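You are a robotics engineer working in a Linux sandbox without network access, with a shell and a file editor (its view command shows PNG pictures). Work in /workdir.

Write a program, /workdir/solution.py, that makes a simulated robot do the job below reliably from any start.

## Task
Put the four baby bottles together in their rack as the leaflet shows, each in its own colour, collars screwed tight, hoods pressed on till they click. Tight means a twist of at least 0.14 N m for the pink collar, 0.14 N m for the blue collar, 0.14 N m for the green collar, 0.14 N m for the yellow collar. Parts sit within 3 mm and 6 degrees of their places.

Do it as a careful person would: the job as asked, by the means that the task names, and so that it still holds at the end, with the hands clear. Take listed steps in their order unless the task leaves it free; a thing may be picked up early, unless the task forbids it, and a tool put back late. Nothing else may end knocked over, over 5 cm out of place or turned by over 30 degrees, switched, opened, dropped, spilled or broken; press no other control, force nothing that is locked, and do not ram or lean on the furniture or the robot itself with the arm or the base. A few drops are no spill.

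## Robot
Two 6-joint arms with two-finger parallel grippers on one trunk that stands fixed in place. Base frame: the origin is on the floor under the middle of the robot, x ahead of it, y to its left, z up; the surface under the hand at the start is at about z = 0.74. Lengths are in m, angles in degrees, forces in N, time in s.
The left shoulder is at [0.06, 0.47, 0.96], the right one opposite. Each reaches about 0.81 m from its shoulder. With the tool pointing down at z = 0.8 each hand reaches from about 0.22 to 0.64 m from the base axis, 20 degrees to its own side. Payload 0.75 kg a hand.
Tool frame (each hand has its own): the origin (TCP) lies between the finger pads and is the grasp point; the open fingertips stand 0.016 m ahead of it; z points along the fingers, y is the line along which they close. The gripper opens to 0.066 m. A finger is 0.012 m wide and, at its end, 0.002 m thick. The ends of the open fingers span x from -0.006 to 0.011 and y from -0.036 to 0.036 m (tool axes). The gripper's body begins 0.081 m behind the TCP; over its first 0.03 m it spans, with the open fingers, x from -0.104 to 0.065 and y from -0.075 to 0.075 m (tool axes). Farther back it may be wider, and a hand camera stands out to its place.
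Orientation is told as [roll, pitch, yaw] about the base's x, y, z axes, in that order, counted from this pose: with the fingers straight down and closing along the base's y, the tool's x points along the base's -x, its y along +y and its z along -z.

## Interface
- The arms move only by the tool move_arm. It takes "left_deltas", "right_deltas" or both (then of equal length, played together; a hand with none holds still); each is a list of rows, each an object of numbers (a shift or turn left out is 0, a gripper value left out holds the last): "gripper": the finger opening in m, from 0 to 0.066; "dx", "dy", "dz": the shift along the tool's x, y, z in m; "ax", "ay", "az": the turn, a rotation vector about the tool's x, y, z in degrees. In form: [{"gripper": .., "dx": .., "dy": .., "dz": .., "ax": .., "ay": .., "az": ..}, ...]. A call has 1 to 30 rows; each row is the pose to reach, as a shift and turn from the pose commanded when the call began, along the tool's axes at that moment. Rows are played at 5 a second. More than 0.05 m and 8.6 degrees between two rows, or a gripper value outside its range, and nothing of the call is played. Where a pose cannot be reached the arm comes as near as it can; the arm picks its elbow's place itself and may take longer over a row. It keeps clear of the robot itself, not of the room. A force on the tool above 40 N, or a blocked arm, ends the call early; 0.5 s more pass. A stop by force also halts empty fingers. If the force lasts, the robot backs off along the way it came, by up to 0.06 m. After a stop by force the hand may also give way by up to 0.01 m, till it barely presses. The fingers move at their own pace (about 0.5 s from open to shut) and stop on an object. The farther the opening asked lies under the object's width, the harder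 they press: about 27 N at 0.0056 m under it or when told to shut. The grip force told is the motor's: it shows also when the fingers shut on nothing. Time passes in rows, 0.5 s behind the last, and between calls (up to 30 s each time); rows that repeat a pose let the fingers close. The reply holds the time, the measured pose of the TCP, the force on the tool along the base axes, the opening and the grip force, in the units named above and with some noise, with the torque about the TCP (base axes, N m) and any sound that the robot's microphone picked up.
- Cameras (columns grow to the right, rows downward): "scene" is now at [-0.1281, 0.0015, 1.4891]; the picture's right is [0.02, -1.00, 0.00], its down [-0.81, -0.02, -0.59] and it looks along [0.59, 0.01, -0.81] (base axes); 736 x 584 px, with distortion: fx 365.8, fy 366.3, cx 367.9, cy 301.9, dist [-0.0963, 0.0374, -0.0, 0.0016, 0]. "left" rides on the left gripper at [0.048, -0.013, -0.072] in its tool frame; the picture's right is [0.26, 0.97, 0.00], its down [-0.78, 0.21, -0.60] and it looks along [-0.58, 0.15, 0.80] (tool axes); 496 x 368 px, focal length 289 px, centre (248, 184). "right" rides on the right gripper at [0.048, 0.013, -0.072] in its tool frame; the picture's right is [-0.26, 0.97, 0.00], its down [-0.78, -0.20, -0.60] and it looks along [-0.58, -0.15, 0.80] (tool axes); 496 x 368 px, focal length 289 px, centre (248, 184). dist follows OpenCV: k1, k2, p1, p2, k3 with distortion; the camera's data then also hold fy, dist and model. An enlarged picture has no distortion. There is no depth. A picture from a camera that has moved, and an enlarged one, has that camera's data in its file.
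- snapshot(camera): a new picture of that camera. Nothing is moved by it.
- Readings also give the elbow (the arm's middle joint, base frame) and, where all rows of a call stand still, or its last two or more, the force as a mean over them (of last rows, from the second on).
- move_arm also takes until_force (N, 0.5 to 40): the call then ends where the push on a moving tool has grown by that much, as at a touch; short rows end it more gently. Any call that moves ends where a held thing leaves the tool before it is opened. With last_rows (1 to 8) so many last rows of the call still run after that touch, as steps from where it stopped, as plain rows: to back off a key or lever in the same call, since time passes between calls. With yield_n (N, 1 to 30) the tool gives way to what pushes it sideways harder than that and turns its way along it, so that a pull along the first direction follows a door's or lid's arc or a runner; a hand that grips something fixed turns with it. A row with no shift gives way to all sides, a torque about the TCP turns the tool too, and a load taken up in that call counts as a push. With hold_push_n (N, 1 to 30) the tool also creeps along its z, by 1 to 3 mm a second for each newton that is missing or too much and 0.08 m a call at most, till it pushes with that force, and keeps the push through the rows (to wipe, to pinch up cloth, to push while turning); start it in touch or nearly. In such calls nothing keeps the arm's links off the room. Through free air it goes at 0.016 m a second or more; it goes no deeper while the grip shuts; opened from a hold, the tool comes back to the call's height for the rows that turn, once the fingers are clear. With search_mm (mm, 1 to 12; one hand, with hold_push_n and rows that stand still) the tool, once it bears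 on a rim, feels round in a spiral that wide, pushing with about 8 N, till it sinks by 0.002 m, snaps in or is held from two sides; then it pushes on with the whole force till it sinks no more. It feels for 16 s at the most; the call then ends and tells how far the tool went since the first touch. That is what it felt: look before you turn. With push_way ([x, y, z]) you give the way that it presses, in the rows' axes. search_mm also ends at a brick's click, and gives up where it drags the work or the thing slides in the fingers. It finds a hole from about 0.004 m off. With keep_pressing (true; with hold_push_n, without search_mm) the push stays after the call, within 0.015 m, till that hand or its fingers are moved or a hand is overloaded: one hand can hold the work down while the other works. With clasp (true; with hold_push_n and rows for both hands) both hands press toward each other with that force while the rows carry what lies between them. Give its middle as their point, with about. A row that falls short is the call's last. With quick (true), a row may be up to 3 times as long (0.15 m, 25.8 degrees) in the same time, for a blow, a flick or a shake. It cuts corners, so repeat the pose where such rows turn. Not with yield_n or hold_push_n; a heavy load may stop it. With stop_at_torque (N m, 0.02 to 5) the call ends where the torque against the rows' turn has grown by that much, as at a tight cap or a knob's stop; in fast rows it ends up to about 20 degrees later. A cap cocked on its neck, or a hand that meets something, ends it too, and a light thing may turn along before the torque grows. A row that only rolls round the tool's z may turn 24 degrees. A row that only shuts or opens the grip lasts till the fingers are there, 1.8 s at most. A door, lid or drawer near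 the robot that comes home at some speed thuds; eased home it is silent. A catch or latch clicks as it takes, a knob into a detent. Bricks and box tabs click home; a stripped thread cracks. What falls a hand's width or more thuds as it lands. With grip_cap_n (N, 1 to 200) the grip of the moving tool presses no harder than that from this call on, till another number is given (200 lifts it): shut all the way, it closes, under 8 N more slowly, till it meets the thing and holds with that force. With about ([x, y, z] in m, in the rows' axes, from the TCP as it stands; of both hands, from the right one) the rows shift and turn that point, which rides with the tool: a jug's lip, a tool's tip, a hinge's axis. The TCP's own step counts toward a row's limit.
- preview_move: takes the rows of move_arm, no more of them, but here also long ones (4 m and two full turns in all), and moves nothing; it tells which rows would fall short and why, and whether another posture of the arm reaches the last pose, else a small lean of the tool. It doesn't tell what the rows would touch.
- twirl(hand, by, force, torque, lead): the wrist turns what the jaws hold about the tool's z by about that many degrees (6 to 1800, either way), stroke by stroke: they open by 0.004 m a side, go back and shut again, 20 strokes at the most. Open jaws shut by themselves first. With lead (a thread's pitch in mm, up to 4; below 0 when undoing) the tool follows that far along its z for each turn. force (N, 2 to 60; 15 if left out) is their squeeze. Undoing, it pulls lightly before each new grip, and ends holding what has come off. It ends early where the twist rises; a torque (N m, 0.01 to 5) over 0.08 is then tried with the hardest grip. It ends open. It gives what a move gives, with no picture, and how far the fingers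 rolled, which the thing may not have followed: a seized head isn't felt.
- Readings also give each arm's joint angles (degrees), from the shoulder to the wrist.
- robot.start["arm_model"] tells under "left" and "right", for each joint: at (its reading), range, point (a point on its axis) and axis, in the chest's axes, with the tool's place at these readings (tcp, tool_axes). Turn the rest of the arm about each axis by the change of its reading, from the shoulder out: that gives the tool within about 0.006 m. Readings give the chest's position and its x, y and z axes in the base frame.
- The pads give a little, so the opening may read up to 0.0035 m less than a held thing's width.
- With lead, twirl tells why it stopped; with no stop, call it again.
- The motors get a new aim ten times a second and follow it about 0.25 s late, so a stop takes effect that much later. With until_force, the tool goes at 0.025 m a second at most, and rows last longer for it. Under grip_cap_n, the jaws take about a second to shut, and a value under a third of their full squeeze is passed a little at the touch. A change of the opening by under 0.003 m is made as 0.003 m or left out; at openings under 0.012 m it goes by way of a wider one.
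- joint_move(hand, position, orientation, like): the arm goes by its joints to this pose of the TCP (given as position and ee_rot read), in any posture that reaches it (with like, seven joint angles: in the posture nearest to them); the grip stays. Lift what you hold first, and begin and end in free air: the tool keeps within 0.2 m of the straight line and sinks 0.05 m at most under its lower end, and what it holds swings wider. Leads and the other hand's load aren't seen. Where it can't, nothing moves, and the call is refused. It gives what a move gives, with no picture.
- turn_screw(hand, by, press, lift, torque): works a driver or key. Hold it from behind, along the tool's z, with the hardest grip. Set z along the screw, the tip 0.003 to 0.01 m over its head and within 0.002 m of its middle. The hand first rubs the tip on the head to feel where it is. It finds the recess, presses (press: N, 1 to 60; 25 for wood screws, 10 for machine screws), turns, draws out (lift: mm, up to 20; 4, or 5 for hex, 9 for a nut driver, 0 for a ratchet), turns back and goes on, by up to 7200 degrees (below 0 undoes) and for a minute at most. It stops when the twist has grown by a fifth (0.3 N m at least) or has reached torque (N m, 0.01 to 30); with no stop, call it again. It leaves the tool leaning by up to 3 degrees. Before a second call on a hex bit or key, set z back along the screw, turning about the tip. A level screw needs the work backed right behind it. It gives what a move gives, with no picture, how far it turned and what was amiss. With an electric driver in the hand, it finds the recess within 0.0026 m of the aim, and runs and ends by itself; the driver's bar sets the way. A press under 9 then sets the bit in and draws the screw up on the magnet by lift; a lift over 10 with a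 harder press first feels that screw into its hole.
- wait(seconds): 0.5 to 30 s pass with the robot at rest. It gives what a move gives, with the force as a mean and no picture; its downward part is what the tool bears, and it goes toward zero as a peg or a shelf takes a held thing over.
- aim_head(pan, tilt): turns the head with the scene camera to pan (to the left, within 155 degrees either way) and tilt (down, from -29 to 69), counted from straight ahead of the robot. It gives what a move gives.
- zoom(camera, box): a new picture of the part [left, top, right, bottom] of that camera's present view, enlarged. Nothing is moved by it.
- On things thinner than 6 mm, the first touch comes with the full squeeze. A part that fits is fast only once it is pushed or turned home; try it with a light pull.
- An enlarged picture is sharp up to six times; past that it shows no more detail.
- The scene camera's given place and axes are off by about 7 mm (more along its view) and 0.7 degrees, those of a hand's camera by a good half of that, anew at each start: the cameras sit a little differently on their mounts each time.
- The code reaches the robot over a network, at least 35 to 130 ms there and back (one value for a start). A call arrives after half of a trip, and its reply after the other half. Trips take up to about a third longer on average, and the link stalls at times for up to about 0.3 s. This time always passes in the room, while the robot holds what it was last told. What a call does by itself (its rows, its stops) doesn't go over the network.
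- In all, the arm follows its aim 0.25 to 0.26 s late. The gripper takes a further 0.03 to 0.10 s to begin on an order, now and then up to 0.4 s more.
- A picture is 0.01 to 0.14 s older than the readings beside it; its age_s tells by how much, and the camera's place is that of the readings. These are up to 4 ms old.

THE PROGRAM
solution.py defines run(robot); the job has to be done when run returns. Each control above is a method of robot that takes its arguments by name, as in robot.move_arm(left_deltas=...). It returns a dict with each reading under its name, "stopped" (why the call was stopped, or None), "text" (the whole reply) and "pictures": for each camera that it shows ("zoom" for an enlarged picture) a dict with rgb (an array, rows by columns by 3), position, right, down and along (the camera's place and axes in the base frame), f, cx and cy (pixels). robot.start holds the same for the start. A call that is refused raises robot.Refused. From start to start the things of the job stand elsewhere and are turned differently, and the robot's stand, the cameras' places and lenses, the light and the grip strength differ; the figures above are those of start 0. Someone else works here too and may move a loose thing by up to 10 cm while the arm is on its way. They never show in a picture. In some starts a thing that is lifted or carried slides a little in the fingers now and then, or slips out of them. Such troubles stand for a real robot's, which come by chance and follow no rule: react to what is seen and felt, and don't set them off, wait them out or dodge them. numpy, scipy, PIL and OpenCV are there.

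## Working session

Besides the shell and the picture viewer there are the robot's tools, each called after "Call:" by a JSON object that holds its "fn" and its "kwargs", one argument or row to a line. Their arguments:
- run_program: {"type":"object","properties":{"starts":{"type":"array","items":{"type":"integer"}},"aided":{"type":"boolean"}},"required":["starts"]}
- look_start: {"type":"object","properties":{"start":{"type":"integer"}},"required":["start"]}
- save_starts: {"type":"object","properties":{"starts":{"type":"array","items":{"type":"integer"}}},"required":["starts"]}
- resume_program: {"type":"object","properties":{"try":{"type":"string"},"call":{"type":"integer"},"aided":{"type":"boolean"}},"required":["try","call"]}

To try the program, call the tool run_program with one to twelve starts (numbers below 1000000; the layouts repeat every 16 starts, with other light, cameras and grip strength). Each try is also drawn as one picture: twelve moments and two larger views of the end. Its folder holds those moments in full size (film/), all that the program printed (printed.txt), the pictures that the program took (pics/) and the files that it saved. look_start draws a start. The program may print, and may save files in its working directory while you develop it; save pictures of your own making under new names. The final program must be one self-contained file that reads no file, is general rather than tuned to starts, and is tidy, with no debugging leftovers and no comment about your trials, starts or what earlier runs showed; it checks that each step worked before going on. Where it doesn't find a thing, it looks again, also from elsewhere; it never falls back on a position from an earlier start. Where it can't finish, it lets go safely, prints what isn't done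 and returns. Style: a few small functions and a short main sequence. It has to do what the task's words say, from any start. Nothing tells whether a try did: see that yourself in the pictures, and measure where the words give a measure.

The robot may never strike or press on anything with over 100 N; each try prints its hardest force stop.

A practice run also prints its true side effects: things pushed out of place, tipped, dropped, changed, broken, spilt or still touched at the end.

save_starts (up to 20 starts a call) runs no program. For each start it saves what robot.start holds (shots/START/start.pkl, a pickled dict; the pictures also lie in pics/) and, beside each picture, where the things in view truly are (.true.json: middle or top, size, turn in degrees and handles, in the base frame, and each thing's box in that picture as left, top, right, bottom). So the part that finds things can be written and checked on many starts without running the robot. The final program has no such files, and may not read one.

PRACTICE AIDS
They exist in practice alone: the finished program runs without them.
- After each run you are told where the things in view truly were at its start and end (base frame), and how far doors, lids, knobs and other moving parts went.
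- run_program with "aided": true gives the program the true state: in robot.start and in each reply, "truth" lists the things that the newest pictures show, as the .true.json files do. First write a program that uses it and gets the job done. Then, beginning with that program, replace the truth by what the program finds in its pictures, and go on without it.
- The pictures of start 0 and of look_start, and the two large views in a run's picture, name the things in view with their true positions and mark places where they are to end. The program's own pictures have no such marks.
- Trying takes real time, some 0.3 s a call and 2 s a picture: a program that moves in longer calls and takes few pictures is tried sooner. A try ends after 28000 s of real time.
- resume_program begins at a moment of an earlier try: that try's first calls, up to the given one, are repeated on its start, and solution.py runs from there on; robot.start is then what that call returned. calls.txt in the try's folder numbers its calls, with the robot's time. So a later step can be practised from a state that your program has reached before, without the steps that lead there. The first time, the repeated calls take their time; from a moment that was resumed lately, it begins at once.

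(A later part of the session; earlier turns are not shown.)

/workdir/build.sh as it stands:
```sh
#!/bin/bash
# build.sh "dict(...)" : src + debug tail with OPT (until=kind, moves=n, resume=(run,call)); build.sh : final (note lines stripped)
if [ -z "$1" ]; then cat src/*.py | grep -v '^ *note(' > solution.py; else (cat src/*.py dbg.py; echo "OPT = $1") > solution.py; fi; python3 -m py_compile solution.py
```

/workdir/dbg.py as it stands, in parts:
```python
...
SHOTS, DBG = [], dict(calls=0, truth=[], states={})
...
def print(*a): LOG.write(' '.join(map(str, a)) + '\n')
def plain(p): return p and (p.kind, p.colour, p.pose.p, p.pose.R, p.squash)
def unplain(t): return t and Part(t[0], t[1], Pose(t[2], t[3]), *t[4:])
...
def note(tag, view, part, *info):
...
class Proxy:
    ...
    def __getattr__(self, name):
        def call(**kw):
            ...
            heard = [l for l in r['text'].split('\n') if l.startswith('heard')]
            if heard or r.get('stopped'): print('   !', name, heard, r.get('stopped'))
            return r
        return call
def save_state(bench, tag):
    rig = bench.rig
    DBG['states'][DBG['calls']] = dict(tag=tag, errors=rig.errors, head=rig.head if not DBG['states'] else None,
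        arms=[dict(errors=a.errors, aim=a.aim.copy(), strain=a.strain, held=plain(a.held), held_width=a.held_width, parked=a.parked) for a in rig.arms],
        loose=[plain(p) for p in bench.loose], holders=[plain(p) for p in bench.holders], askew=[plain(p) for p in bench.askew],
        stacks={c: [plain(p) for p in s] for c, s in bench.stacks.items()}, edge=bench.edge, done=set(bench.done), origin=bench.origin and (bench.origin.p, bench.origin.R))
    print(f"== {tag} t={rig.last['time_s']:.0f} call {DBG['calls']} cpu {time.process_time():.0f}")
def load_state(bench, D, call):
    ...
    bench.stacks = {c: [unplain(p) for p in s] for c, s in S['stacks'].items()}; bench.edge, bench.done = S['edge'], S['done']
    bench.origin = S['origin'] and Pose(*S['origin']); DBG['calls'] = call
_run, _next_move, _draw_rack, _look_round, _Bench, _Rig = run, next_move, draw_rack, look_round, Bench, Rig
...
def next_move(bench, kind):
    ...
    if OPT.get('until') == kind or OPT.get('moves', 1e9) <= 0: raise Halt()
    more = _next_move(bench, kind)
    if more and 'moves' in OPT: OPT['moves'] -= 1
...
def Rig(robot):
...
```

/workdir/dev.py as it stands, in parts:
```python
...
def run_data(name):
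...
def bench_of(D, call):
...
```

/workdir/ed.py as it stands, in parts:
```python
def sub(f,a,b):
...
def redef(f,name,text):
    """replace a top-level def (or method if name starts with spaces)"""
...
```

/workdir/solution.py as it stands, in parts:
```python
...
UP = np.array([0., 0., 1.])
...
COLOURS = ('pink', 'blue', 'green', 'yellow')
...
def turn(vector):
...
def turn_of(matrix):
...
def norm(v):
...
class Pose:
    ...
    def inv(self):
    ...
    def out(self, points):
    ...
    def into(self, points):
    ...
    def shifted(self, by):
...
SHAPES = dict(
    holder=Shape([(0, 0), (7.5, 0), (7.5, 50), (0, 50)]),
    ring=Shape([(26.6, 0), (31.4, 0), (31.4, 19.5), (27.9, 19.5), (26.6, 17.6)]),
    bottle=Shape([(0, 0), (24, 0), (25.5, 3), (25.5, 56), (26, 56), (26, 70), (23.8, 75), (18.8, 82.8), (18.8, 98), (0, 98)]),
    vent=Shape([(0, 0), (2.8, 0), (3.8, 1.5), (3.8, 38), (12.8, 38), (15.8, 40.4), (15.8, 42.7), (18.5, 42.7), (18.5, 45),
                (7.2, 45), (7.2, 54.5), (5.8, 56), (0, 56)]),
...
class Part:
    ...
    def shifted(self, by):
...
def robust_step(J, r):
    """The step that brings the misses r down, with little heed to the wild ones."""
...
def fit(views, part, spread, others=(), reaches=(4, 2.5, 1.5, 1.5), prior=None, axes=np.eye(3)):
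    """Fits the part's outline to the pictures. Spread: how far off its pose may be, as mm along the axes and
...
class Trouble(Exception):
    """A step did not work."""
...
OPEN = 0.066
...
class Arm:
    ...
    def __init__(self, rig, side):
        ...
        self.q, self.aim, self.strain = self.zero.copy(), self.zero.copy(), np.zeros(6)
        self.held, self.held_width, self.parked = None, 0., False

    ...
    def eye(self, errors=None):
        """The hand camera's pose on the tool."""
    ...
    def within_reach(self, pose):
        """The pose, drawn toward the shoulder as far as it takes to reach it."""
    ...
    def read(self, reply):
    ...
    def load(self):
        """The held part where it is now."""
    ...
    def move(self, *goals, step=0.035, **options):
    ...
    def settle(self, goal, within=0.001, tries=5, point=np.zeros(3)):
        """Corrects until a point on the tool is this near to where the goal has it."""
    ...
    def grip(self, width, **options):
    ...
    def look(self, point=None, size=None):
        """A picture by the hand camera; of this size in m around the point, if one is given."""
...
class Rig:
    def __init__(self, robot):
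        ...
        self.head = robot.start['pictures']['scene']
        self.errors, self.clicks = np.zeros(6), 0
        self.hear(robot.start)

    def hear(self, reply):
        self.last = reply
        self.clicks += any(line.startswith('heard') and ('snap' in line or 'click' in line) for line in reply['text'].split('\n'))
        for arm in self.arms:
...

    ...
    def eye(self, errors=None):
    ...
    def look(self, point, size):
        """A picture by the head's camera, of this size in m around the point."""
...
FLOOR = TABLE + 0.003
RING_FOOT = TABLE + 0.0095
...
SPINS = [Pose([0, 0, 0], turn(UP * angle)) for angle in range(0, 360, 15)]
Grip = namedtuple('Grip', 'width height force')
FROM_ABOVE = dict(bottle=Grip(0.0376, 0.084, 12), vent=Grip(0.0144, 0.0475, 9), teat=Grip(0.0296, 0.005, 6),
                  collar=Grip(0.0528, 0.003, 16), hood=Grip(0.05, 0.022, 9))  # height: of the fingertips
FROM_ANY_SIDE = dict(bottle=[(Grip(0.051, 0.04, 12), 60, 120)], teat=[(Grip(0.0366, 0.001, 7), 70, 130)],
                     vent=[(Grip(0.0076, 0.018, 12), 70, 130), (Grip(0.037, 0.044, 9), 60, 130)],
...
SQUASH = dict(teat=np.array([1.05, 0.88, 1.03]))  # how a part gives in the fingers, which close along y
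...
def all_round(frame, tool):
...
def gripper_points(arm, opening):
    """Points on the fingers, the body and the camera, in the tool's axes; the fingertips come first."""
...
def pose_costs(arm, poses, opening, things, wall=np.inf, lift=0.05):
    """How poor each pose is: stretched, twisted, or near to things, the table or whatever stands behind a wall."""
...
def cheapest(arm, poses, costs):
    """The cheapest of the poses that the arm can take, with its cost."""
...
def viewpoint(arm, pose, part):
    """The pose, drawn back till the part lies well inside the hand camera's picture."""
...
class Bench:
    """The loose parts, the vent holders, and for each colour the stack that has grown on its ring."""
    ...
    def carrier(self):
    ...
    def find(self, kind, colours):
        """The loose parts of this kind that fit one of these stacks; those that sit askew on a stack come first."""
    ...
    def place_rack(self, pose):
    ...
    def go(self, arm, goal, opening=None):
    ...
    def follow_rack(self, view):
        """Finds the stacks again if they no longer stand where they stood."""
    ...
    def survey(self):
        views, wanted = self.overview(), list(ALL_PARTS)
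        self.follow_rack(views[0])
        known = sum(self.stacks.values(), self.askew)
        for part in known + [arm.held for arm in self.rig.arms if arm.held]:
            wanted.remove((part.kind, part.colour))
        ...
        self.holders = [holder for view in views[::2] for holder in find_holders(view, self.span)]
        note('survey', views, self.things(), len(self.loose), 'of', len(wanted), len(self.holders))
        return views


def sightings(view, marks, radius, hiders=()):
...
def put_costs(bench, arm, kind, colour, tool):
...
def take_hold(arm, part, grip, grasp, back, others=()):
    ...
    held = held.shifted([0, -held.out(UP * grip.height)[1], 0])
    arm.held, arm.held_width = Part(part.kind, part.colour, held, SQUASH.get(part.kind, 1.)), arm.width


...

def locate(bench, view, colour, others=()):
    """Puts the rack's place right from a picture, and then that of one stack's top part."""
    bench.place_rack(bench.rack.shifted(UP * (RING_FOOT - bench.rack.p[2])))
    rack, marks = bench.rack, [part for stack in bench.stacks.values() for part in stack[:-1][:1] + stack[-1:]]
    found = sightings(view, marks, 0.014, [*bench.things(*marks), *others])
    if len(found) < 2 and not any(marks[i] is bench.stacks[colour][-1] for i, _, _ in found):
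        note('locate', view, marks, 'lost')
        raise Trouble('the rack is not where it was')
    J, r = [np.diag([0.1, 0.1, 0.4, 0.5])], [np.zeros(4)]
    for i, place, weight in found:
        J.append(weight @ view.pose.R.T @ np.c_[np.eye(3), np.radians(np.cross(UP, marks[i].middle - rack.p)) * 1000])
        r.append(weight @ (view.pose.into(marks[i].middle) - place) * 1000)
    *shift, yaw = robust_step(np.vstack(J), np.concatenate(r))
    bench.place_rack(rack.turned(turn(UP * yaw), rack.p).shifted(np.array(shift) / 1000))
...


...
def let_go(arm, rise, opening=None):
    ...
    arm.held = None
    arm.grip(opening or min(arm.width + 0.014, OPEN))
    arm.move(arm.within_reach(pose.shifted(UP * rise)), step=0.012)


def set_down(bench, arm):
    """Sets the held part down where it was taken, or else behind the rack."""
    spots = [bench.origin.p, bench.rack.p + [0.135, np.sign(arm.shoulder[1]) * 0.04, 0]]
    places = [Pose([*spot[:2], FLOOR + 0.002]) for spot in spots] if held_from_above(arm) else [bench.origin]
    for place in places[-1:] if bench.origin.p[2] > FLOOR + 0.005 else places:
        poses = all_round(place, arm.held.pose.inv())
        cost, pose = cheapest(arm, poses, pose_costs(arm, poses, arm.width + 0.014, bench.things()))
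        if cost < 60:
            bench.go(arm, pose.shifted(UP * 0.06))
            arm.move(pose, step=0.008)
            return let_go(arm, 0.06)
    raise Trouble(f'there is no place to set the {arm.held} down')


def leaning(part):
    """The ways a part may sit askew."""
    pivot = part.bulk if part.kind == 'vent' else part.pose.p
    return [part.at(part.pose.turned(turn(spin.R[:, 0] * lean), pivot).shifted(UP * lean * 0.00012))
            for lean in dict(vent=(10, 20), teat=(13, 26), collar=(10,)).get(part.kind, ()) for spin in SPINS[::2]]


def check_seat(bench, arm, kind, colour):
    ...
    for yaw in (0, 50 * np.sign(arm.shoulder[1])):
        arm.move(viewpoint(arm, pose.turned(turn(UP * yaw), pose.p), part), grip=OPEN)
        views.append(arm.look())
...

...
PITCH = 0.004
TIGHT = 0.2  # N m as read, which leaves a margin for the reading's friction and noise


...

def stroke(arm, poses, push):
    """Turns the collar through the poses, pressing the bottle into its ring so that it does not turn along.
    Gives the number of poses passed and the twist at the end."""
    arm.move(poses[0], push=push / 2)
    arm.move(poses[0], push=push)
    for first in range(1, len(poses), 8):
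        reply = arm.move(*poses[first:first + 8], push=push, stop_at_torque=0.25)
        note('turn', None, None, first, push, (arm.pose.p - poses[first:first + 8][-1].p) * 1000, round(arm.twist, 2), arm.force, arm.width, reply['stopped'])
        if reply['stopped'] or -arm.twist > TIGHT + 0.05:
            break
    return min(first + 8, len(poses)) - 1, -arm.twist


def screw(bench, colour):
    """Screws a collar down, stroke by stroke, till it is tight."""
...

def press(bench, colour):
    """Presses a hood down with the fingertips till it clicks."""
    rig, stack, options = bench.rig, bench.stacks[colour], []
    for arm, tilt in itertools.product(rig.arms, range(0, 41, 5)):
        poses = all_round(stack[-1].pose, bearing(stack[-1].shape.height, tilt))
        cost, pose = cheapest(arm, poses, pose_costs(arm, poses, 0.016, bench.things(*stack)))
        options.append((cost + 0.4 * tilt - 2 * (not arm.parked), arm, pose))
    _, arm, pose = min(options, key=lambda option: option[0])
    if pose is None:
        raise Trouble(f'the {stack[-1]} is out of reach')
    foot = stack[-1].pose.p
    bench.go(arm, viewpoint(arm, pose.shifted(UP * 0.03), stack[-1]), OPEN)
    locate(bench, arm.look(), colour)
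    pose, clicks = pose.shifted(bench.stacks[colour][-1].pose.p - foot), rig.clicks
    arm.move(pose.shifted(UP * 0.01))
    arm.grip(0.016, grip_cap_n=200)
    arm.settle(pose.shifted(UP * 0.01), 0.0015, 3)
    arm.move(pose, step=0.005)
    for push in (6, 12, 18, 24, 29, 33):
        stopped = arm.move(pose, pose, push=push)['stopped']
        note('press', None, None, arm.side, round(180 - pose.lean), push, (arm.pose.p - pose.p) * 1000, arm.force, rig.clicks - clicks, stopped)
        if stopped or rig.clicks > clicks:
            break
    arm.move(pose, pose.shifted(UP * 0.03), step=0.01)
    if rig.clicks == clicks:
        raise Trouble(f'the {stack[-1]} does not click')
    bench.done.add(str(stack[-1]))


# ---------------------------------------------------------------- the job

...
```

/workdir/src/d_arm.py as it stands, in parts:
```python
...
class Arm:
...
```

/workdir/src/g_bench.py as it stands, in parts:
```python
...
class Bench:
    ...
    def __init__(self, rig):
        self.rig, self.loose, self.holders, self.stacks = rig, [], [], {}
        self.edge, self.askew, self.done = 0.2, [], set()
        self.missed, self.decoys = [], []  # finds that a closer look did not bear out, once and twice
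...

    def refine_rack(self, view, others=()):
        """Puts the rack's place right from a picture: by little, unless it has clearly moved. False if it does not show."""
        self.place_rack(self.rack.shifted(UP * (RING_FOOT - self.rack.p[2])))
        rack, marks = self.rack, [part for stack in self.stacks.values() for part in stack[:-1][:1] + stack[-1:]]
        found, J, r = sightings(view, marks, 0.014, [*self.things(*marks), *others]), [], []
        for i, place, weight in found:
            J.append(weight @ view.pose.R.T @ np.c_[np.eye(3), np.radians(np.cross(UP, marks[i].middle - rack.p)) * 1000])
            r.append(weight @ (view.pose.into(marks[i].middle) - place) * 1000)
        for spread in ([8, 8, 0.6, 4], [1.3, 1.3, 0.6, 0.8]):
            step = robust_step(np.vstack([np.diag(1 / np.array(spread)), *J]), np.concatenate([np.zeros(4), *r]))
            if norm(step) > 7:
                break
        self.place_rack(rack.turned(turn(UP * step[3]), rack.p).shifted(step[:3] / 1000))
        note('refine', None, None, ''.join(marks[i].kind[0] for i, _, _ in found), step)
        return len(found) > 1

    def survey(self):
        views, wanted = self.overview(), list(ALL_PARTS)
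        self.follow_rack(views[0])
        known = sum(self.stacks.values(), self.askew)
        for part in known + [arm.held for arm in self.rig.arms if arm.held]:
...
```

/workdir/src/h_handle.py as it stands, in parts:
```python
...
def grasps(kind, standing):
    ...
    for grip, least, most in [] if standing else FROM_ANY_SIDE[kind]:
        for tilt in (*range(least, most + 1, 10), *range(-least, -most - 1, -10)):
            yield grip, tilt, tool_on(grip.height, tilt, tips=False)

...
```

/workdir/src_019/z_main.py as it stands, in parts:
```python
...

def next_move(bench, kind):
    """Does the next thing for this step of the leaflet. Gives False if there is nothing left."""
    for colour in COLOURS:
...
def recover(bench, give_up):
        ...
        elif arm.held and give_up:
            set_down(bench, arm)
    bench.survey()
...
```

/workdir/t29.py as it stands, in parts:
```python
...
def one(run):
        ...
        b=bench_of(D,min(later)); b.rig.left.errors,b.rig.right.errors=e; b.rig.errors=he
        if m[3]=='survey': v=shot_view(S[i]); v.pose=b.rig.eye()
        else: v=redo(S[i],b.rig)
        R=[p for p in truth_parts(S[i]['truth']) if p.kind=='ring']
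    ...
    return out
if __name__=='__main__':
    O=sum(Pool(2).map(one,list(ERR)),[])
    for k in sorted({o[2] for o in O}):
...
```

```bash
cd /workdir && time python3 t31.py teat collar hood bottle 2>&1 | cut -c1-150
```

```text
0.0366 80    meeting teat 17.5 80 40 120 [ 39.81  25.52  82.29  58.45  47.57 -82.29] [ 37.39  24.04  88.72  76.15  47.84 -98.86]
0.0366 100    meeting teat 5.1 100 10 100 [ 45.9   19.77  89.73  44.17  28.71 -71.27] [42.18 19.89 89.12 52.87 35.96 -2.8 ]
0.0366 120    meeting teat 3.0 120 10 119 [  41.7    21.16  100.67  104.53   33.76 -131.88] [42.18 19.89 89.12 52.87 35.96 -2.8 ]
0.0366 -80    meeting teat 16.2 80 30 110 [36.27 34.85 67.87 58.23 67.79 96.85] [ 41.7   20.68  87.47  55.28  38.68 -66.06]
0.0366 -100    meeting teat 3.4 100 10 100 [ 40.58  25.97  79.53  50.18  49.29 105.07] [42.82 20.02 87.56 46.73 36.76 17.96]
0.0366 -120    meeting teat 5.3 120 10 119 [37.15 26.54 91.68 87.54 48.58 69.43] [42.82 20.02 87.56 46.73 36.76 17.96]
0.0528 80    meeting green collar 21.9 80 40 120 [ 40.01  25.51  81.4   57.72  47.88 -81.13] [ 37.47  24.27  88.72  76.37  47.71 -99.14]
0.0528 100    meeting green collar 5.2 100 10 100 [ 46.25  20.07  88.62  42.84  29.08 -69.62] [42.33 20.16 88.96 52.92 35.78 -2.8 ]
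0.0528 120    meeting green collar 3.5 120 10 119 [  42.09   21.26   99.79  103.71   33.25 -130.66] [42.33 20.16 88.96 52.92 35.78 -2.8 ]
0.0528 140    meeting green collar 6.3 140 10 139 [ 38.54  26.12  87.59  77.24  46.6  -99.78] [ 38.6   22.36 101.83 107.36  41.75 -37.97]
0.0528 160    meeting green collar 9.6 160 10 156 [  36.57   30.74   94.94  108.97   57.76 -129.59] [ 38.75  21.85 100.75 102.2   40.01 -18.24]
0.0528 180    meeting green collar 13.0 180 20 160 [ 36.63  29.82  93.45 102.6   54.12 -49.09] [ 36.46  26.47 100.94 110.09  51.79  34.09]
0.0528 -80    meeting green collar 23.2 80 20 97 [36.46 34.91 66.88 57.92 68.12 97.81] [47.32 21.36 80.   21.36 41.23 -5.86]
0.0528 -100    meeting green collar 8.5 100 10 100 [ 40.93  26.29  78.37  49.53  49.58 106.2 ] [42.97 20.29 87.41 46.76 36.59 17.99]
0.0528 -120    meeting green collar 5.9 120 10 119 [37.54 26.64 90.81 87.03 48.28 70.48] [42.97 20.29 87.41 46.76 36.59 17.99]
0.0528 -140    meeting green collar 8.5 140 10 139 [35.92 31.66 79.99 74.65 59.06 93.83] [ 38.75  21.85 100.75 102.2   40.01 -18.24]
0.0528 -160    meeting green collar 11.7 160 10 156 [ 35.26  33.82  90.96 104.59  62.96  67.33] [38.69 21.7  99.22 96.16 39.43  2.22]
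0.0528 -180    meeting green collar 13.0 180 20 160 [ 36.63  29.82  93.45 102.6   54.12 -49.09] [ 36.46  26.47 100.94 110.09  51.79  34.09]
0.052 80    meeting green hood 14.3 80 30 110 [ 40.17  25.51  80.68  57.14  48.14 -80.2 ] [ 38.54  22.48  81.86  56.12  50.47 -79.3 ]
0.052 100    meeting green hood 1.1 100 20 104 [ 41.51  26.81  76.24  48.22  50.25 -71.65] [44.09 14.03 98.27 58.48 22.66 -7.96]
0.052 120    meeting green hood 2.5 120 10 125 [  38.02   26.5    89.45   85.76   47.91 -107.4 ] [ 40.08  17.89  91.26  58.02  38.09 -22.98]
0.052 140    meeting green hood 4.6 140 20 124 [ 38.92  26.47  86.79  76.9   46.37 -99.06] [ 40.18  15.92 100.99  79.1   29.94  33.77]
0.052 160    meeting green hood 7.4 160 30 134 [  41.27   24.12   88.75   71.19   38.84 -107.85] [30.72 32.84 84.79 82.4  69.03 96.75]
0.052 180    meeting green hood 9.5 180 30 150 [ 37.1   30.08  92.88 102.69  53.65 -78.81] [33.92 24.16 97.   88.49 51.28 65.46]
0.052 -80    meeting green hood 11.3 80 20 100 [36.61 34.97 66.07 57.66 68.4  98.58] [ 42.46  21.99  77.13  36.26  50.11 -47.42]
0.052 -100    meeting green hood 5.9 100 20 104 [ 41.21  26.56  77.43  49.02  49.82 107.1 ] [44.09 14.03 98.27 58.48 22.66 -7.96]
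0.052 -120    meeting green hood 4.8 120 10 125 [37.84 26.74 90.1  86.6  48.04 71.32] [ 40.08  17.89  91.26  58.02  38.09 -22.98]
0.052 -140    meeting green hood 6.7 140 20 124 [36.29 32.01 79.16 74.45 58.86 94.47] [39.22 17.24 96.72 68.06 35.31 58.23]
0.052 -160    meeting green hood 9.3 160 30 137 [43.33 21.55 97.63 93.76 28.57 22.46] [32.12 28.18 90.86 83.72 60.17 82.32]
0.052 -180    meeting green hood 9.5 180 30 150 [ 37.1   30.08  92.88 102.69  53.65 -78.81] [33.92 24.16 97.   88.49 51.28 65.46]
0.051 60    meeting green bottle 2.8 60 40 100 [ 38.82  22.94  81.73  62.79  49.33 -83.66] [ 43.12  29.09  50.92  29.42  72.58 -48.93]
0.051 80    meeting green bottle -0.4 80 20 99 [ 41.33  25.87  74.76  52.93  50.41 -73.33] [ 39.98  17.39  73.37  34.03  58.37 -43.99]
0.051 100    meeting green bottle 0.1 100 10 105 [ 43.5   29.33  68.3   44.38  52.57 -64.92] [ 34.91  10.45  94.15  55.29  44.73 -21.34]
0.051 120    meeting green bottle 1.9 120 20 100 [ 45.17  32.67  63.06  37.3   55.31 -58.61] [30.03 14.75 95.3  60.74 54.42 89.12]
0.051 -60    meeting green bottle 3.9 60 40 100 [35.75 31.27 68.9  61.65 67.03 91.28] [ 46.38  23.44  60.11  20.45  61.7  -32.77]
0.051 -80    meeting green bottle 1.2 80 10 89 [ 37.72  35.87  59.26  55.75  70.73 104.51] [43.81 22.01 61.44 18.44 69.25 -2.02]
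0.051 -100    meeting green bottle 2.7 100 10 105 [ 43.21  28.96  69.7   45.15  52.01 113.86] [ 34.91  10.45  94.15  55.29  44.73 -21.34]
0.051 -120    meeting green bottle 4.6 120 20 100 [ 44.87  32.16  64.64  37.98  54.59 120.25] [30.03 14.75 95.3  60.74 54.42 89.12]
0.9961874485015869
real	1m9.618s
user	1m7.051s
sys	0m1.350s
```

```bash
cd /workdir && cat > e1.py <<'EOF'
from ed import *
redef('g_bench','    refine_rack','''
    def refine_rack(self, view, others=()):
        """Puts the rack's place right from a picture: by little, unless it has clearly moved.
        Gives how many of its parts show."""
        self.place_rack(self.rack.shifted(UP * (RING_FOOT - self.rack.p[2])))
        rack, marks = self.rack, [part for stack in self.stacks.values() for part in stack[:-1][:1] + stack[-1:]]
        found, J, r = sightings(view, marks, 0.014, [*self.things(*marks), *others]), [], []
        for i, place, weight in found:
            turns = np.c_[np.cross(UP, marks[i].middle - rack.p), np.cross(marks[i].middle - view.pose.p, np.eye(3))]
            J.append(weight @ view.pose.R.T @ np.c_[np.eye(3), np.radians(turns) * 1000])
            r.append(weight @ (view.pose.into(marks[i].middle) - place) * 1000)
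        wobble = [0.25 if view.arm else 0.02] * 3  # of the camera
        for spread in ([8, 8, 0.6, 4], [1.3, 1.3, 0.6, 0.8]):
            step = robust_step(np.vstack([np.diag(1 / np.array(spread + wobble)), *J]), np.concatenate([np.zeros(7), *r]))
            if norm(step[:4]) > (7 if view.arm else 0):
                break
        self.place_rack(rack.turned(turn(UP * step[3]), rack.p).shifted(step[:3] / 1000))
        note('refine', None, None, ''.join(marks[i].kind[0] for i, _, _ in found), step)
        return len(found)
''')
sub('g_bench','''        self.follow_rack(views[0])
''','''        self.follow_rack(views[0])
        self.refine_rack(views[0])
''')
redef('h_handle','locate','''
def locate(bench, view, colour, others=()):
    """Puts the rack's place right from a picture, and then that of one stack's top part. Gives how well that fits."""
    count = bench.refine_rack(view, others)
    top = bench.stacks[colour][-1]
    found, share, _ = fit([view], top, [1.5, 1.5, 0.5, 0.1, 0.1], [*bench.things(top), *others])
    note('locate', view, found, round(share, 2), (found.pose.p - top.pose.p) * 1000)
    if count < 2 and share < 0.5:
        raise Trouble('the rack is not where it was')
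    if share > 0.5 and top.kind not in ('ring', 'bottle'):
        bench.stacks[colour][-1] = top.shifted((found.pose.p - top.pose.p) * [1, 1, 0])
    return share
''')
sub('h_handle','''        for tilt in (*range(least, most + 1, 10), *range(-least, -most - 1, -10)):
            yield grip''','''        for tilt in (side * angle for angle in range(least, most + 1, 10) for side in (1, -1) if not MOST_TILT < angle < 70):
            yield grip''')
sub('f_plan','Grip(0.051, 0.04, 12), 60, 120','Grip(0.051, 0.04, 12), 70, 120')
redef('h_handle','put','''
def put_plan(bench, arm, colours):
    """The tool's pose that seats the held part, and the colour of that stack."""
    options = []
    for colour in (c for c in colours if arm.held.colour in (c, arm.held.kind)):
        poses, costs = put_costs(bench, arm, arm.held.kind, colour, arm.held.pose.inv())
        options.append((*cheapest(arm, poses, costs + [0.5 * (norm(turn_of(p.R @ arm.pose.R.T)) > 10) for p in poses]), colour))
    _, pose, colour = min(options, key=lambda option: option[0])
    if pose is None:
        raise Trouble(f'the {arm.held} cannot be brought to its place')
    return pose, colour


def put(bench, arm, colours):
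    """Sets the held part on the stack where it belongs."""
    pose, colour = put_plan(bench, arm, colours)
    kind, foot = arm.held.kind, (pose @ arm.held.pose).p
    top = columns_of(thing for thing in bench.things() if norm((thing.middle - foot)[:2]) < 0.25)[:, 3].max()
    bench.go(arm, side_view(arm, pose.shifted(UP * (top + 0.015 - foot[2])), bench.stacks[colour][-1]))
    view = check_hold(arm, bench.things())
    locate(bench, view, colour, [arm.load])
    pose, stack = put_plan(bench, arm, [colour])[0], columns_of(bench.stacks[colour])
    fingers, clear = pose.out(gripper_points(arm, arm.width)), stack[:, 3].max() + 0.006 - foot[2]
    drop = next(height for height in np.arange(0, 1, 0.001) if clearance(fingers + UP * height, stack) > 0.0015)
    arm.glide(arm.within_reach(pose.shifted(UP * (arm.pose.p[2] - pose.p[2]))), pose.shifted(UP * clear), step=0.02)
    bench.rig.clicked = False
    lower(arm, pose.shifted(UP * drop), clear - drop, 0 if drop else 3)
    let_go(arm, max(SHAPES[kind].height - FROM_ABOVE[kind].height, 0.02) + 0.015)
    if not check_seat(bench, arm, kind, colour):
        raise Trouble(f'the {kind} does not sit on the {colour} stack')
    bench.refine_rack(arm.view)
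''')
redef('h_handle','lower','''
def lower(arm, pose, clear, push):
    """Lowers the held part from this height till the tool has its pose. If it lands on a rim, tries round about."""
    level, start = (pose @ arm.held.pose).p[2], clear
    for aside in (np.zeros(3), *(0.003 * spin.R[:, 0] for spin in SPINS[::4])):
        goal = pose.shifted(aside)
        arm.settle(goal.shifted(UP * start), 0.0008, 4, arm.held.pose.p)
        note('above', None, None, (arm.load.pose.p - (pose @ arm.held.pose).p) * 1000)
        arm.move(goal.shifted(UP * min(start, 0.01)), step=0.005)
        if arm.load.pose.p[2] - level < 0.015:
            arm.move(goal, step=0.005)
            arm.move(goal, goal, push=push)
        note('down', arm.look(), arm.load, (arm.load.pose.p - (pose @ arm.held.pose).p) * 1000, arm.force)
        if arm.load.pose.p[2] - level < 0.004:
            return
        start = arm.load.pose.p[2] - level + 0.005
        arm.move(goal.shifted(UP * start), step=0.005)
    arm.move(pose.shifted(UP * clear), step=0.01)
    raise Trouble(f'the {arm.held} does not go down')
''')
sub('h_handle','arm.grip(opening or min(arm.width + 0.014, OPEN))','arm.grip(opening or opening_for(arm.width))')
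redef('h_handle','set_down','''
def set_down(bench, arm):
    """Sets the held part down on a free spot, standing or lying as the hand can."""
    check_hold(arm, bench.things())
    shape, things, options = arm.held.shape, bench.things(), [(np.inf, None)]
    for spot, (lean, height) in itertools.product([*bench.vacant, bench.rack.p + [0.135, 0, 0]], shape.rests()):
        middle = np.r_[spot[:2], FLOOR + height + 0.002]
        rests = [Pose(middle, spin.R @ turn([0, lean, 0])) @ Pose(-shape.middle) for spin in SPINS[::2 if lean else len(SPINS)]]
        poses = [pose for rest in rests for pose in all_round(rest, arm.held.pose.inv()) if pose.lean > 130]
        crowding = 1000 * max(shape.bound - clearance(np.r_[spot[:2], 0][None], columns_of(things)), 0)
        if poses:
            options.append(cheapest(arm, poses, pose_costs(arm, poses, arm.width, things) + crowding + 0.2 * lean))
    pose = min(options, key=lambda option: option[0])[1]
    if pose is None:
        raise Trouble(f'there is no place to set the {arm.held} down')
    bench.go(arm, pose.shifted(UP * 0.06))
    arm.move(pose, step=0.008)
    note('set down', None, arm.load, arm.load.middle, round(arm.load.pose.lean))
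    let_go(arm, 0.06)
''')
sub('h_handle','''    arm.held, arm.held_width = Part(part.kind, part.colour, held, SQUASH.get(part.kind, 1.)), arm.width
''','''    arm.held, arm.held_width, arm.mishaps = Part(part.kind, part.colour, held, SQUASH.get(part.kind, 1.)), arm.width, 0
''')
sub('d_arm','self.held, self.held_width, self.parked = None, 0., False','self.held, self.held_width, self.mishaps, self.parked = None, 0., 0, False')
sub('d_arm','self.errors, self.clicks = np.zeros(6), 0','self.errors, self.clicked = np.zeros(6), False')
sub('d_arm','self.clicks += any(','self.clicked |= any(')
sub('h_handle','arm.move(viewpoint(arm, pose.turned(turn(UP * yaw), pose.p), part), grip=OPEN)','arm.glide(viewpoint(arm, pose.turned(turn(UP * yaw), pose.p), part), grip=OPEN)')

sub('i_work','''TIGHT = 0.2  # N m as read, which leaves a margin for the reading's friction and noise
''','''TIGHT = 0.15  # N m
FRICTION = 0.05  # N m: the most that the wrist's own friction adds to a reading
''')
redef('i_work','stroke','''
def stroke(arm, poses, push):
    """Turns the collar through the poses, pressing the bottle into its ring so that it does not turn along.
    Gives the number of poses passed and the twists read on the way."""
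    arm.move(poses[0], poses[0], push=12)
    twists, passed, level = [], 0, arm.pose.p[2]
    while arm.push and passed < len(poses) - 1 and max(twists, default=0) < TIGHT + 0.11 and arm.pose.p[2] < level + 0.004:
        run = poses[passed + 1:passed + 9]
        stopped = arm.move(*run, push=push, stop_at_torque=0.3)['stopped']
        note('turn', None, None, passed, push, (arm.pose.p - run[-1].p) * 1000, round(arm.twist, 2), arm.force, arm.width, arm.push)
        twists += [-arm.twist] if arm.push else [0.3] if stopped and 'torque' in stopped else []
        passed += len(run)
    return passed, twists
''')
redef('i_work','screw','''
def face(bench, arm, colour, pose):
    """Goes near the pose and looks at the stack's top part. Gives how far that lies from where it was thought to."""
    top = bench.stacks[colour][-1]
    bench.go(arm, viewpoint(arm, pose, top), OPEN)
    if locate(bench, arm.look(), colour) < 0.3:
        bench.stacks[colour].pop()
        raise Trouble(f'the {top} is not on its stack')
    return bench.stacks[colour][-1].pose.p - top.pose.p


def screw(bench, colour):
    """Screws a collar down, stroke by stroke, till it is tight."""
    arm, tool, angles = stroke_plan(bench, colour)
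    hover = Pose(bench.stacks[colour][-1].pose.p + UP * 0.06, turn(UP * angles.mean())) @ tool
    arm.glide(arm.within_reach(hover.shifted(face(bench, arm, colour, hover))))
    *_, teat, collar = bench.stacks[colour]
    seated = teat.pose.p[2] + SEATS['collar'] - THREAD
    note('strokes', None, collar, arm.side, round(180 - tool.lean), len(angles) * 5 - 5)
    turned, passed, idle, firm = 0, len(angles) // 2, [], []
    while turned < 1400:
        heights = np.maximum(collar.pose.p[2] - np.arange(len(angles)) * PITCH / 72, seated)
        poses = [Pose([*collar.pose.p[:2], z], turn(UP * angle)) @ tool for z, angle in zip(heights, angles)]
        arm.move(*[pose.shifted(UP * 0.011) for pose in poses[passed::-4]])
        grip_collar(arm, poses[0])
        passed, twists = stroke(arm, poses, 12 if heights[-1] > seated + 0.001 else 24 if turned < 900 else 28)
        (idle if heights[passed] > seated + 0.001 else firm).extend(twists)
        turned, above = turned + 5 * passed + 5, (arm.pose @ tool.inv()).p[2] - seated
        collar = bench.stacks[colour][-1] = collar.shifted(UP * (heights[passed] - heights[0]))
        let_go(arm, 0.009, 0.054)
        twist = max(np.mean(firm[-3:]), firm[-1] - 0.05) - np.clip(np.median(idle or FRICTION), 0.02, FRICTION) if firm else 0
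        note('stroke', None, None, turned, round(above * 1000, 1), round(twist, 2))
        if twist > TIGHT and above < 0.0035:
            bench.done.add(str(collar))
            return
    raise Trouble(f'the {collar} does not get tight')
''')
redef('i_work','press','''
def press(bench, colour):
    """Presses a hood down with the fingertips till it clicks. One that stays high counts as loose again."""
    rig, stack, options = bench.rig, bench.stacks[colour], []
    hood = stack[-1]
    for arm, tilt in itertools.product(rig.arms, range(0, 41, 5)):
        poses = all_round(hood.pose, bearing(hood.shape.height, tilt))
        cost, pose = cheapest(arm, poses, pose_costs(arm, poses, 0.01, bench.things(*stack)))
        options.append((cost + 0.4 * tilt - 2 * (not arm.parked), arm, pose))
    _, arm, pose = min(options, key=lambda option: option[0])
    if pose is None:
        raise Trouble(f'the {hood} is out of reach')
    pose = pose.shifted(face(bench, arm, colour, pose.shifted(UP * 0.03)))
    arm.glide(pose.shifted(UP * 0.01))
    arm.grip(0.016, grip_cap_n=200)
    arm.settle(pose.shifted(UP * 0.01), 0.0015, 3)
    arm.move(pose, step=0.005)
    for push in (6, 12, 18, 24, 29, 33):
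        arm.move(pose, pose, push=push)
        note('press', None, None, arm.side, round(180 - pose.lean), push, (arm.pose.p - pose.p) * 1000, arm.force, rig.clicked, arm.push)
        if rig.clicked or not arm.push:
            break
    above = arm.pose.p[2] - pose.p[2]
    arm.move(pose, pose.shifted(UP * 0.03), step=0.01)
    if not rig.clicked:
        bench.askew += [bench.stacks[colour].pop().shifted(UP * above)] if above > 0.0035 else []
        raise Trouble(f'the {hood} does not click')
    rig.clicked = False
    bench.done.add(str(hood))
''')
s=open('src/z_main.py').read()
s=s[:s.index('def next_move')]+'''def next_move(bench):
    """Does the next thing that the leaflet asks for. Gives False if there is nothing left."""
    arm, level = bench.carrier(), min(map(len, bench.stacks.values()))
    colours = [colour for colour in COLOURS if len(bench.stacks[colour]) == level]
    to_fasten = [colour for colour in COLOURS if unfastened(bench, colour)]
    if arm and (to_fasten or arm.held.kind not in ORDER[level:level + 1]):
        set_down(bench, arm)
    elif to_fasten:
        FASTEN[bench.stacks[to_fasten[0]][-1].kind](bench, to_fasten[0])
    elif level == len(ORDER):
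        return False
    elif level != bench.surveyed:
        bench.survey()
    elif arm or bench.find(ORDER[level], colours):
        arm = arm or take(bench, bench.find(ORDER[level], colours), colours)
        put(bench, arm if held_from_above(arm) else hand_over(bench, arm, colours), colours)
    else:
        search(bench, ORDER[level], colours)
    return True


def recover(bench, patience=1):
    """Frees the hands and looks anew. A part stays in the hand through this many troubles."""
    for arm in bench.rig.arms:
        if not arm.held and not arm.parked:
            let_go(arm, 0.02)
    arm = bench.carrier()
    if arm:
        arm.mishaps += 1
        if arm.mishaps > patience:
            set_down(bench, arm)
    bench.survey()


def persist(bench, work, troubles):
    """Repeats the work as long as it says there is more, through up to this many troubles."""
    in_a_row = 0
    while troubles and in_a_row < 8:
        try:
            if in_a_row and bench.stacks:
                recover(bench)
            if not work(bench):
                return True
            in_a_row = 0
        except (Trouble, bench.rig.robot.Refused) as trouble:
            print(f'Trouble: {trouble}.')
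            troubles, in_a_row = troubles - 1, in_a_row + 1
    return False


def report(bench):
    for colour in COLOURS:
        stack = bench.stacks.get(colour, [None])
        lacks = [f'{stack[-1].kind} not fastened'] if len(stack) > 1 and unfastened(bench, colour) else []
        lacks += [f'no {kind}' for kind in ORDER[len(stack):]]
        print(f'{colour}: ' + ('not done: ' + ', '.join(lacks) if lacks else 'done'))


def run(robot):
    bench = Bench(Rig(robot))
    if persist(bench, look_round, 3):
        persist(bench, draw_rack, 4)
        persist(bench, next_move, 36)
        persist(bench, lambda bench: recover(bench, 0), 3)
    report(bench)
'''
open('src/z_main.py','w').write(s)
sub('g_bench','self.edge, self.askew, self.done = 0.2, [], set()','self.edge, self.askew, self.done, self.surveyed = 0.2, [], set(), 0  # surveyed: the stacks\' height by then')
sub('g_bench','''        note('survey',''','''        self.surveyed = min(map(len, self.stacks.values()))
        note('survey',''')

# debug tail
sub('dbg',"held_width=a.held_width, parked=a.parked)","held_width=a.held_width, parked=a.parked, push=a.push, mishaps=a.mishaps)")
sub('dbg',"origin=bench.origin and (bench.origin.p, bench.origin.R))","vacant=list(bench.vacant), failed=[(f.p, f.R) for f in bench.failed], missed=[plain(p) for p in bench.missed], decoys=[plain(p) for p in bench.decoys], surveyed=bench.surveyed, clicked=rig.clicked)")
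sub('dbg',"    bench.origin = S['origin'] and Pose(*S['origin']); DBG['calls'] = call","    bench.vacant, bench.failed, bench.surveyed, rig.clicked = S['vacant'], [Pose(*f) for f in S['failed']], S['surveyed'], S['clicked']; DBG['calls'] = call\n    bench.missed, bench.decoys = ([unplain(p) for p in S[k]] for k in ('missed', 'decoys'))")
sub('dbg',"""def next_move(bench, kind):
    save_state(bench, kind)""","""def next_move(bench):
    kind = (ORDER + ('end',))[min(map(len, bench.stacks.values()))]
    save_state(bench, kind)""")
sub('dbg',"_next_move(bench, kind)","_next_move(bench)")
sub('dbg',"""            if heard or r.get('stopped'): print('   !', name, heard, r.get('stopped'))
""","""            if heard or r.get('stopped'): print('   !', name, heard, r.get('stopped'))
            for l in r['text'].split('\\n'):
                key = ''.join(c for c in l[:30] if c.isalpha())[:14]
                if key not in DBG.setdefault('keys', set()):
                    DBG['keys'].add(key)
                    if DBG['calls'] > 16: print('   ?', l[:200])
""")
EOF
python3 e1.py && grep -n "spread_for\|origin\|plan.colour\|clicks\|\.rest\b" src/* dbg.py; ./build.sh "dict()"; python3 -m pyflakes solution.py 2>&1 | head
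```

```text
src/c_vision.py:57:    """A colour without its brightness, as a point in a plane with grey at the origin."""
src/d_arm.py:162:            rows, origin = [], self.chain(self.aim)[0].inv()
src/d_arm.py:164:                step = origin @ self.chain(aim)[0]
src/i_work.py:154:    """Presses a hood down with the fingertips till it clicks. One that stays high counts as loose again."""
python3.13: No module named pyflakes
```

```bash
cd /workdir && python3 - <<'EOF'
from ed import *
sub('i_work','turned + 5 * passed + 5,','turned + max(5 * passed, 40),')
EOF
./build.sh "dict()"; grep -h "locate.*\(collar\|hood\)" runs/01[89]*/log.txt | cut -c1-150; python3 - <<'EOF'
from dev import *
D=run_data('019_start13'); b=bench_of(D,299)
for a in b.rig.arms: a.errors=np.zeros(17)
# smoke test for set_down planning
import types
arm=b.rig.right; b.vacant=[np.array([.4,-.25,.8]),np.array([.45,.3,.8])]
for kind,h,t in (('teat',.005,10),('vent',.018,100),('bottle',.04,90),('hood',.022,15)):
    arm.held=Part(kind,kind if kind in TINTS else 'pink',tool_on(h,t).inv()); arm.width=.02
    g=set_down.__globals__; g['check_hold']=lambda *a:None; g['let_go']=lambda *a:None
    b.go=lambda arm,pose:print(kind,pose.p,pose.lean,(pose@arm.held.pose).lean); arm.move=lambda *a,**k:None
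    import time; t0=time.time(); set_down(b,arm); print(time.time()-t0)
EOF
python3 - <<'EOF'
exec(open('/workdir/t29.py').read().replace("__name__=='__main__'","True").replace("sum(Pool(2).map(one,list(ERR)),[])","sum(map(one,list(ERR)),[])"))
EOF
```

```text
527s c400 #132 locate yellow collar 0.68 0.89 [-0.6 -1.9 -1.3] 
696s c499 #145 locate blue collar 0.72 0.86 [0.638 1.168 -1.133]  | T d=[2.8 -2.9 -1.1] tilt 0
827s c579 #157 locate green collar 0.74 0.95 [0.913 0.766 -0.800] 
961s c662 #169 locate pink collar 0.72 0.92 [1.4 1.0 0.2]  | T d=[2.7 -2.9 0.2] tilt 0
1076s c733 #177 locate yellow collar 0.64 0.92 [-2.2 1.8 -0.7] 
1091s c749 #181 locate yellow hood 0.81 0.89 [-0.614 0.813 0.065] 
1117s c767 #186 locate pink collar 0.63 0.87 [0.1 -1.3 -0.1]  | T d=[3.8 -4.3 0.4] tilt 0
1130s c780 #190 locate pink hood 0.8 0.75 [-1.6 1.3 0.1]  | T d=[2.2 -1.9 0.6] tilt 0
1155s c799 #195 locate green collar 0.67 0.79 [-0.205 -0.542 -0.988] 
1170s c815 #199 locate green hood 0.77 0.73 [0.776 -0.173 -1.233] 
1194s c833 #204 locate blue collar 0.57 0.62 [-1.220 -0.823 -0.272]  | T d=[2.6 -3.7 0.2] tilt 0
1205s c845 #208 locate blue hood 0.75 0.87 [0.370 -0.334 -1.272]  | T d=[3.0 -3.0 -0.8] tilt 0
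689s c538 #194 locate green collar 0.78 0.84 [-0.510 0.172 -0.808] 
827s c624 #206 locate blue collar 0.72 0.93 [-1.0 -3.5 -0.6]  | T d=[6.5 -1.3 -0.6] tilt 0
1058s c780 #249 locate pink collar 0.76 0.81 [2.1 2.4 0.3]  | T d=[8.4 1.5 0.3] tilt 0
1179s c854 #257 locate blue collar 0.56 0.69 [-1.4 -0.0 0.1]  | T d=[5.0 -1.3 0.6] tilt 0
1192s c869 #261 locate blue hood 0.71 0.84 [-0.179 0.824 1.070] 
1218s c890 #266 locate pink collar 0.62 0.74 [-1.0 -3.5 -0.1]  | T d=[7.4 -1.0 0.4] tilt 0
1242s c907 #270 locate pink hood 0.83 0.84 [-0.9 2.0 2.2]  | T d=[6.6 1.0 2.7] tilt 0
1268s c924 #275 locate green collar 0.68 0.91 [0.0 -3.5 -1.4] 
1291s c941 #279 locate green hood 0.86 0.76 [1.7 4.5 -2.0] 
798s c586 #163 locate yellow collar ['r', 't', 'r', 't', 'r', 't', 'r', 'c'] [-0.150 -0.479 1.186 -0.073] 0.89 [0.374 1.163 -1.056] 
960s c691 #171 locate blue collar ['r', 'c', 'r', 't'] [0.524 -0.605 1.231 -0.115] 0.93 [0.752 0.601 -0.677]  | T d=[1.015 0.870 0.554] tilt 0
1153s c832 #179 locate green collar ['r', 'c', 'r', 'c', 'r', 't', 'r', 'c'] [1.196 -0.583 -0.570 -0.584] 0.83 [0.110 0.282 0.382] 
1299s c921 #187 locate pink collar ['r', 'c', 'r', 'c', 'c'] [0.722 0.572 -0.451 0.273] 0.97 [0.419 -0.118 -0.283]  | T d=[1.3 1.4 -0.7] tilt 0
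1550s c1099 #191 locate pink collar ['r', 'c', 'r', 'c'] [3.0 -1.8 -0.4 -2.1] 0 [0.000 0.000 0.000] 
1593s c1134 #195 locate pink collar ['r', 'c', 'r', 'c'] [-0.216 -0.281 -0.816 -0.085] 0.08 [-1.9 -2.1 0.0] 
1637s c1170 #199 locate pink collar ['r', 'c', 'r', 'c'] [0.333 0.004 -0.814 0.067] 0.1 [-1.3 -1.6 0.0] 
1684s c1208 #203 locate pink collar ['r', 'c', 'r', 'c'] [-0.203 0.291 -0.651 -0.094] 0.1 [-1.1 -1.7 0.1] 
1728s c1245 #207 locate pink collar ['r', 'c', 'r', 'c'] [0.297 -0.222 -0.914 -0.087] 0.09 [-2.3 -1.9 -0.0] 
1787s c1295 #215 locate green collar ['r', 'c', 'r'] [0.552 -0.419 -1.019 0.243] 0.61 [0.026 -0.041 -0.068]  | T d=[2.8 0.2 -0.6] tilt 0
1803s c1310 #218 locate green hood ['r', 'h', 'r', 'c', 'r', 'r', 'c'] [-0.461 -0.217 -0.453 -0.171] 0.75 [-1.4 1.1 1.1] 
1828s c1330 #223 locate yellow collar ['h', 'r', 'r', 'c'] [0.377 0.273 0.129 0.259] 0.84 [0.391 0.166 -0.249] 
1851s c1346 #226 locate yellow hood ['r', 'h', 'r', 'c', 'r', 'r', 'h'] [-0.688 0.552 -0.509 -0.380] 0.9 [-1.008 -0.650 0.929] 
1885s c1372 #231 locate blue collar ['r', 'c', 'h'] [2.5 -0.7 -3.0 -1.6] 0.91 [-0.086 -0.422 -0.241]  | T d=[2.8 -1.3 -2.7] tilt 0
1914s c1389 #237 locate blue collar ['r', 'c', 'h'] [0.5 1.4 -2.9 -1.3] 0.82 [0.390 -0.771 -0.103]  | T d=[3.6 -1.6 -2.5] tilt 0
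1966s c1423 #246 locate blue collar ['r', 'c', 'h'] [0.9 0.5 -2.9 -2.0] 0.92 [-0.117 0.031 -0.061]  | T d=[2.9 -1.2 -2.5] tilt 0
1990s c1439 #249 locate blue hood ['r', 'h', 'r'] [-1.9 0.4 0.2 1.4] 0.88 [-1.257 0.561 -0.340]  | T d=[0.948 0.814 0.357] tilt 0
595s c436 #133 locate yellow collar ['t', 'r', 'c', 'r', 't', 'r', 't'] [-0.115 -0.198 -0.081 -0.476] 0.94 [-1.101 0.359 -0.752] 
757s c534 #141 locate blue collar ['r', 'r', 't', 'r', 'c'] [0.7 0.8 -0.5 1.6] 0.87 [-0.066 -0.334 -0.373]  | T d=[7.1 6.4 -0.9] tilt 0
908s c629 #149 locate green collar ['r', 'c', 'r', 'r', 't', 'r', 'c'] [0.7 -3.7 0.4 -0.2] 0.84 [0.680 1.172 0.003] 
1062s c725 #157 locate pink collar ['r', 'r', 'c', 'r', 'c'] [2.5 -0.1 0.3 0.1] 0.93 [0.127 0.428 0.099]  | T d=[5.4 4.1 0.4] tilt 0
1192s c803 #165 locate yellow collar ['r', 'c', 'r', 'c'] [0.1 -1.1 -1.3 0.6] 0.9 [-0.045 -0.599 -0.170] 
1212s c815 #168 locate yellow hood ['r', 'h', 'r', 'c', 'r', 'c'] [-0.9 2.3 -0.2 -0.9] 0.8 [-2.1 -2.0 0.4] 
1244s c837 #173 locate green collar ['r', 'c', 'r', 'c', 'r', 'c'] [4.4 -4.5 -1.5 0.3] 0.65 [-1.7 0.1 0.1] 
1260s c852 #176 locate green hood ['r', 'h', 'r', 'h', 'r', 'c', 'r', 'c'] [-3.6 1.1 0.9 -0.0] 0.66 [2.1 -0.3 -0.1] 
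1292s c876 #181 locate pink collar ['h', 'r', 'c'] [1.3 2.2 -1.9 -0.9] 0.92 [0.388 -0.835 0.001]  | T d=[7.8 3.7 -1.4] tilt 0
1308s c891 #184 locate pink hood ['r', 'r', 'h', 'r', 'c'] [-1.5 0.4 -1.1 1.0] 0.68 [0.672 0.304 -0.471]  | T d=[6.2 5.0 -1.1] tilt 0
1336s c914 #189 locate blue collar ['h', 'r', 'c'] [1.6 0.9 -0.9 -1.3] 0.8 [0.015 0.329 -0.014]  | T d=[7.4 3.6 -0.5] tilt 0
1359s c930 #192 locate blue hood ['r', 'h', 'r', 'h'] [-2.1 -0.1 -1.9 1.4] 0.77 [-0.252 0.964 -0.501] 
teat [ 0.4  -0.25  0.83] 170.0000000000001 0.0
   set down teat [ 0.29 -0.55  1.04] 12
0.06984448432922363
vent [ 0.4  -0.25  0.84] 138.9420845775136 139.10279692324204
   set down vent [ 0.3  -0.55  1.03] 102
0.34433865547180176
bottle [ 0.4  -0.25  0.84] 150.0 89.99999999999999
   set down pink bottle [ 0.29 -0.55  1.03] 92
0.6327285766601562
hood [ 0.4  -0.25  0.84] 165.0 1.2074182697257333e-06
   set down pink hood [ 0.29 -0.55  1.03] 17
0.07579874992370605Traceback (most recent call last):
  File "<stdin>", line 1, in <module>
  File "<string>", line 21, in <module>
  File "<string>", line 18, in one
  File "<string>", line 919, in refine_rack
AttributeError: 'View' object has no attribute 'arm'
```

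```bash
cd /workdir && sed -i 's/v.pose=b.rig.eye()/v.pose=b.rig.eye(); v.arm=None/; s/else: v=redo(S\[i\],b.rig)/else: v=redo(S[i],b.rig); v.arm=1/' t29.py && python3 t29.py | tail -4 | cut -c1-600
```

```text
seat 106 rms xy 1.4 z -0.2 0.3 [('019_start12', 67, [-2.4, 0.3, -0.1]), ('019_start12', 178, [2.0, 1.2, -0.4]), ('019_start12', 248, [1.2, 2.9, -0.4]), ('019_start13', 175, [3.5, 0.7, -0.2]), ('018_start0', 207, [-1.6, 1.8, 0.1]), ('018_start10', 78, [-1.6, -1.7, 0.1]), ('018_start10', 278, [2.7, -2.0, -0.3])]
survey 112 rms xy 0.63 z -0.0 0.1 []
```

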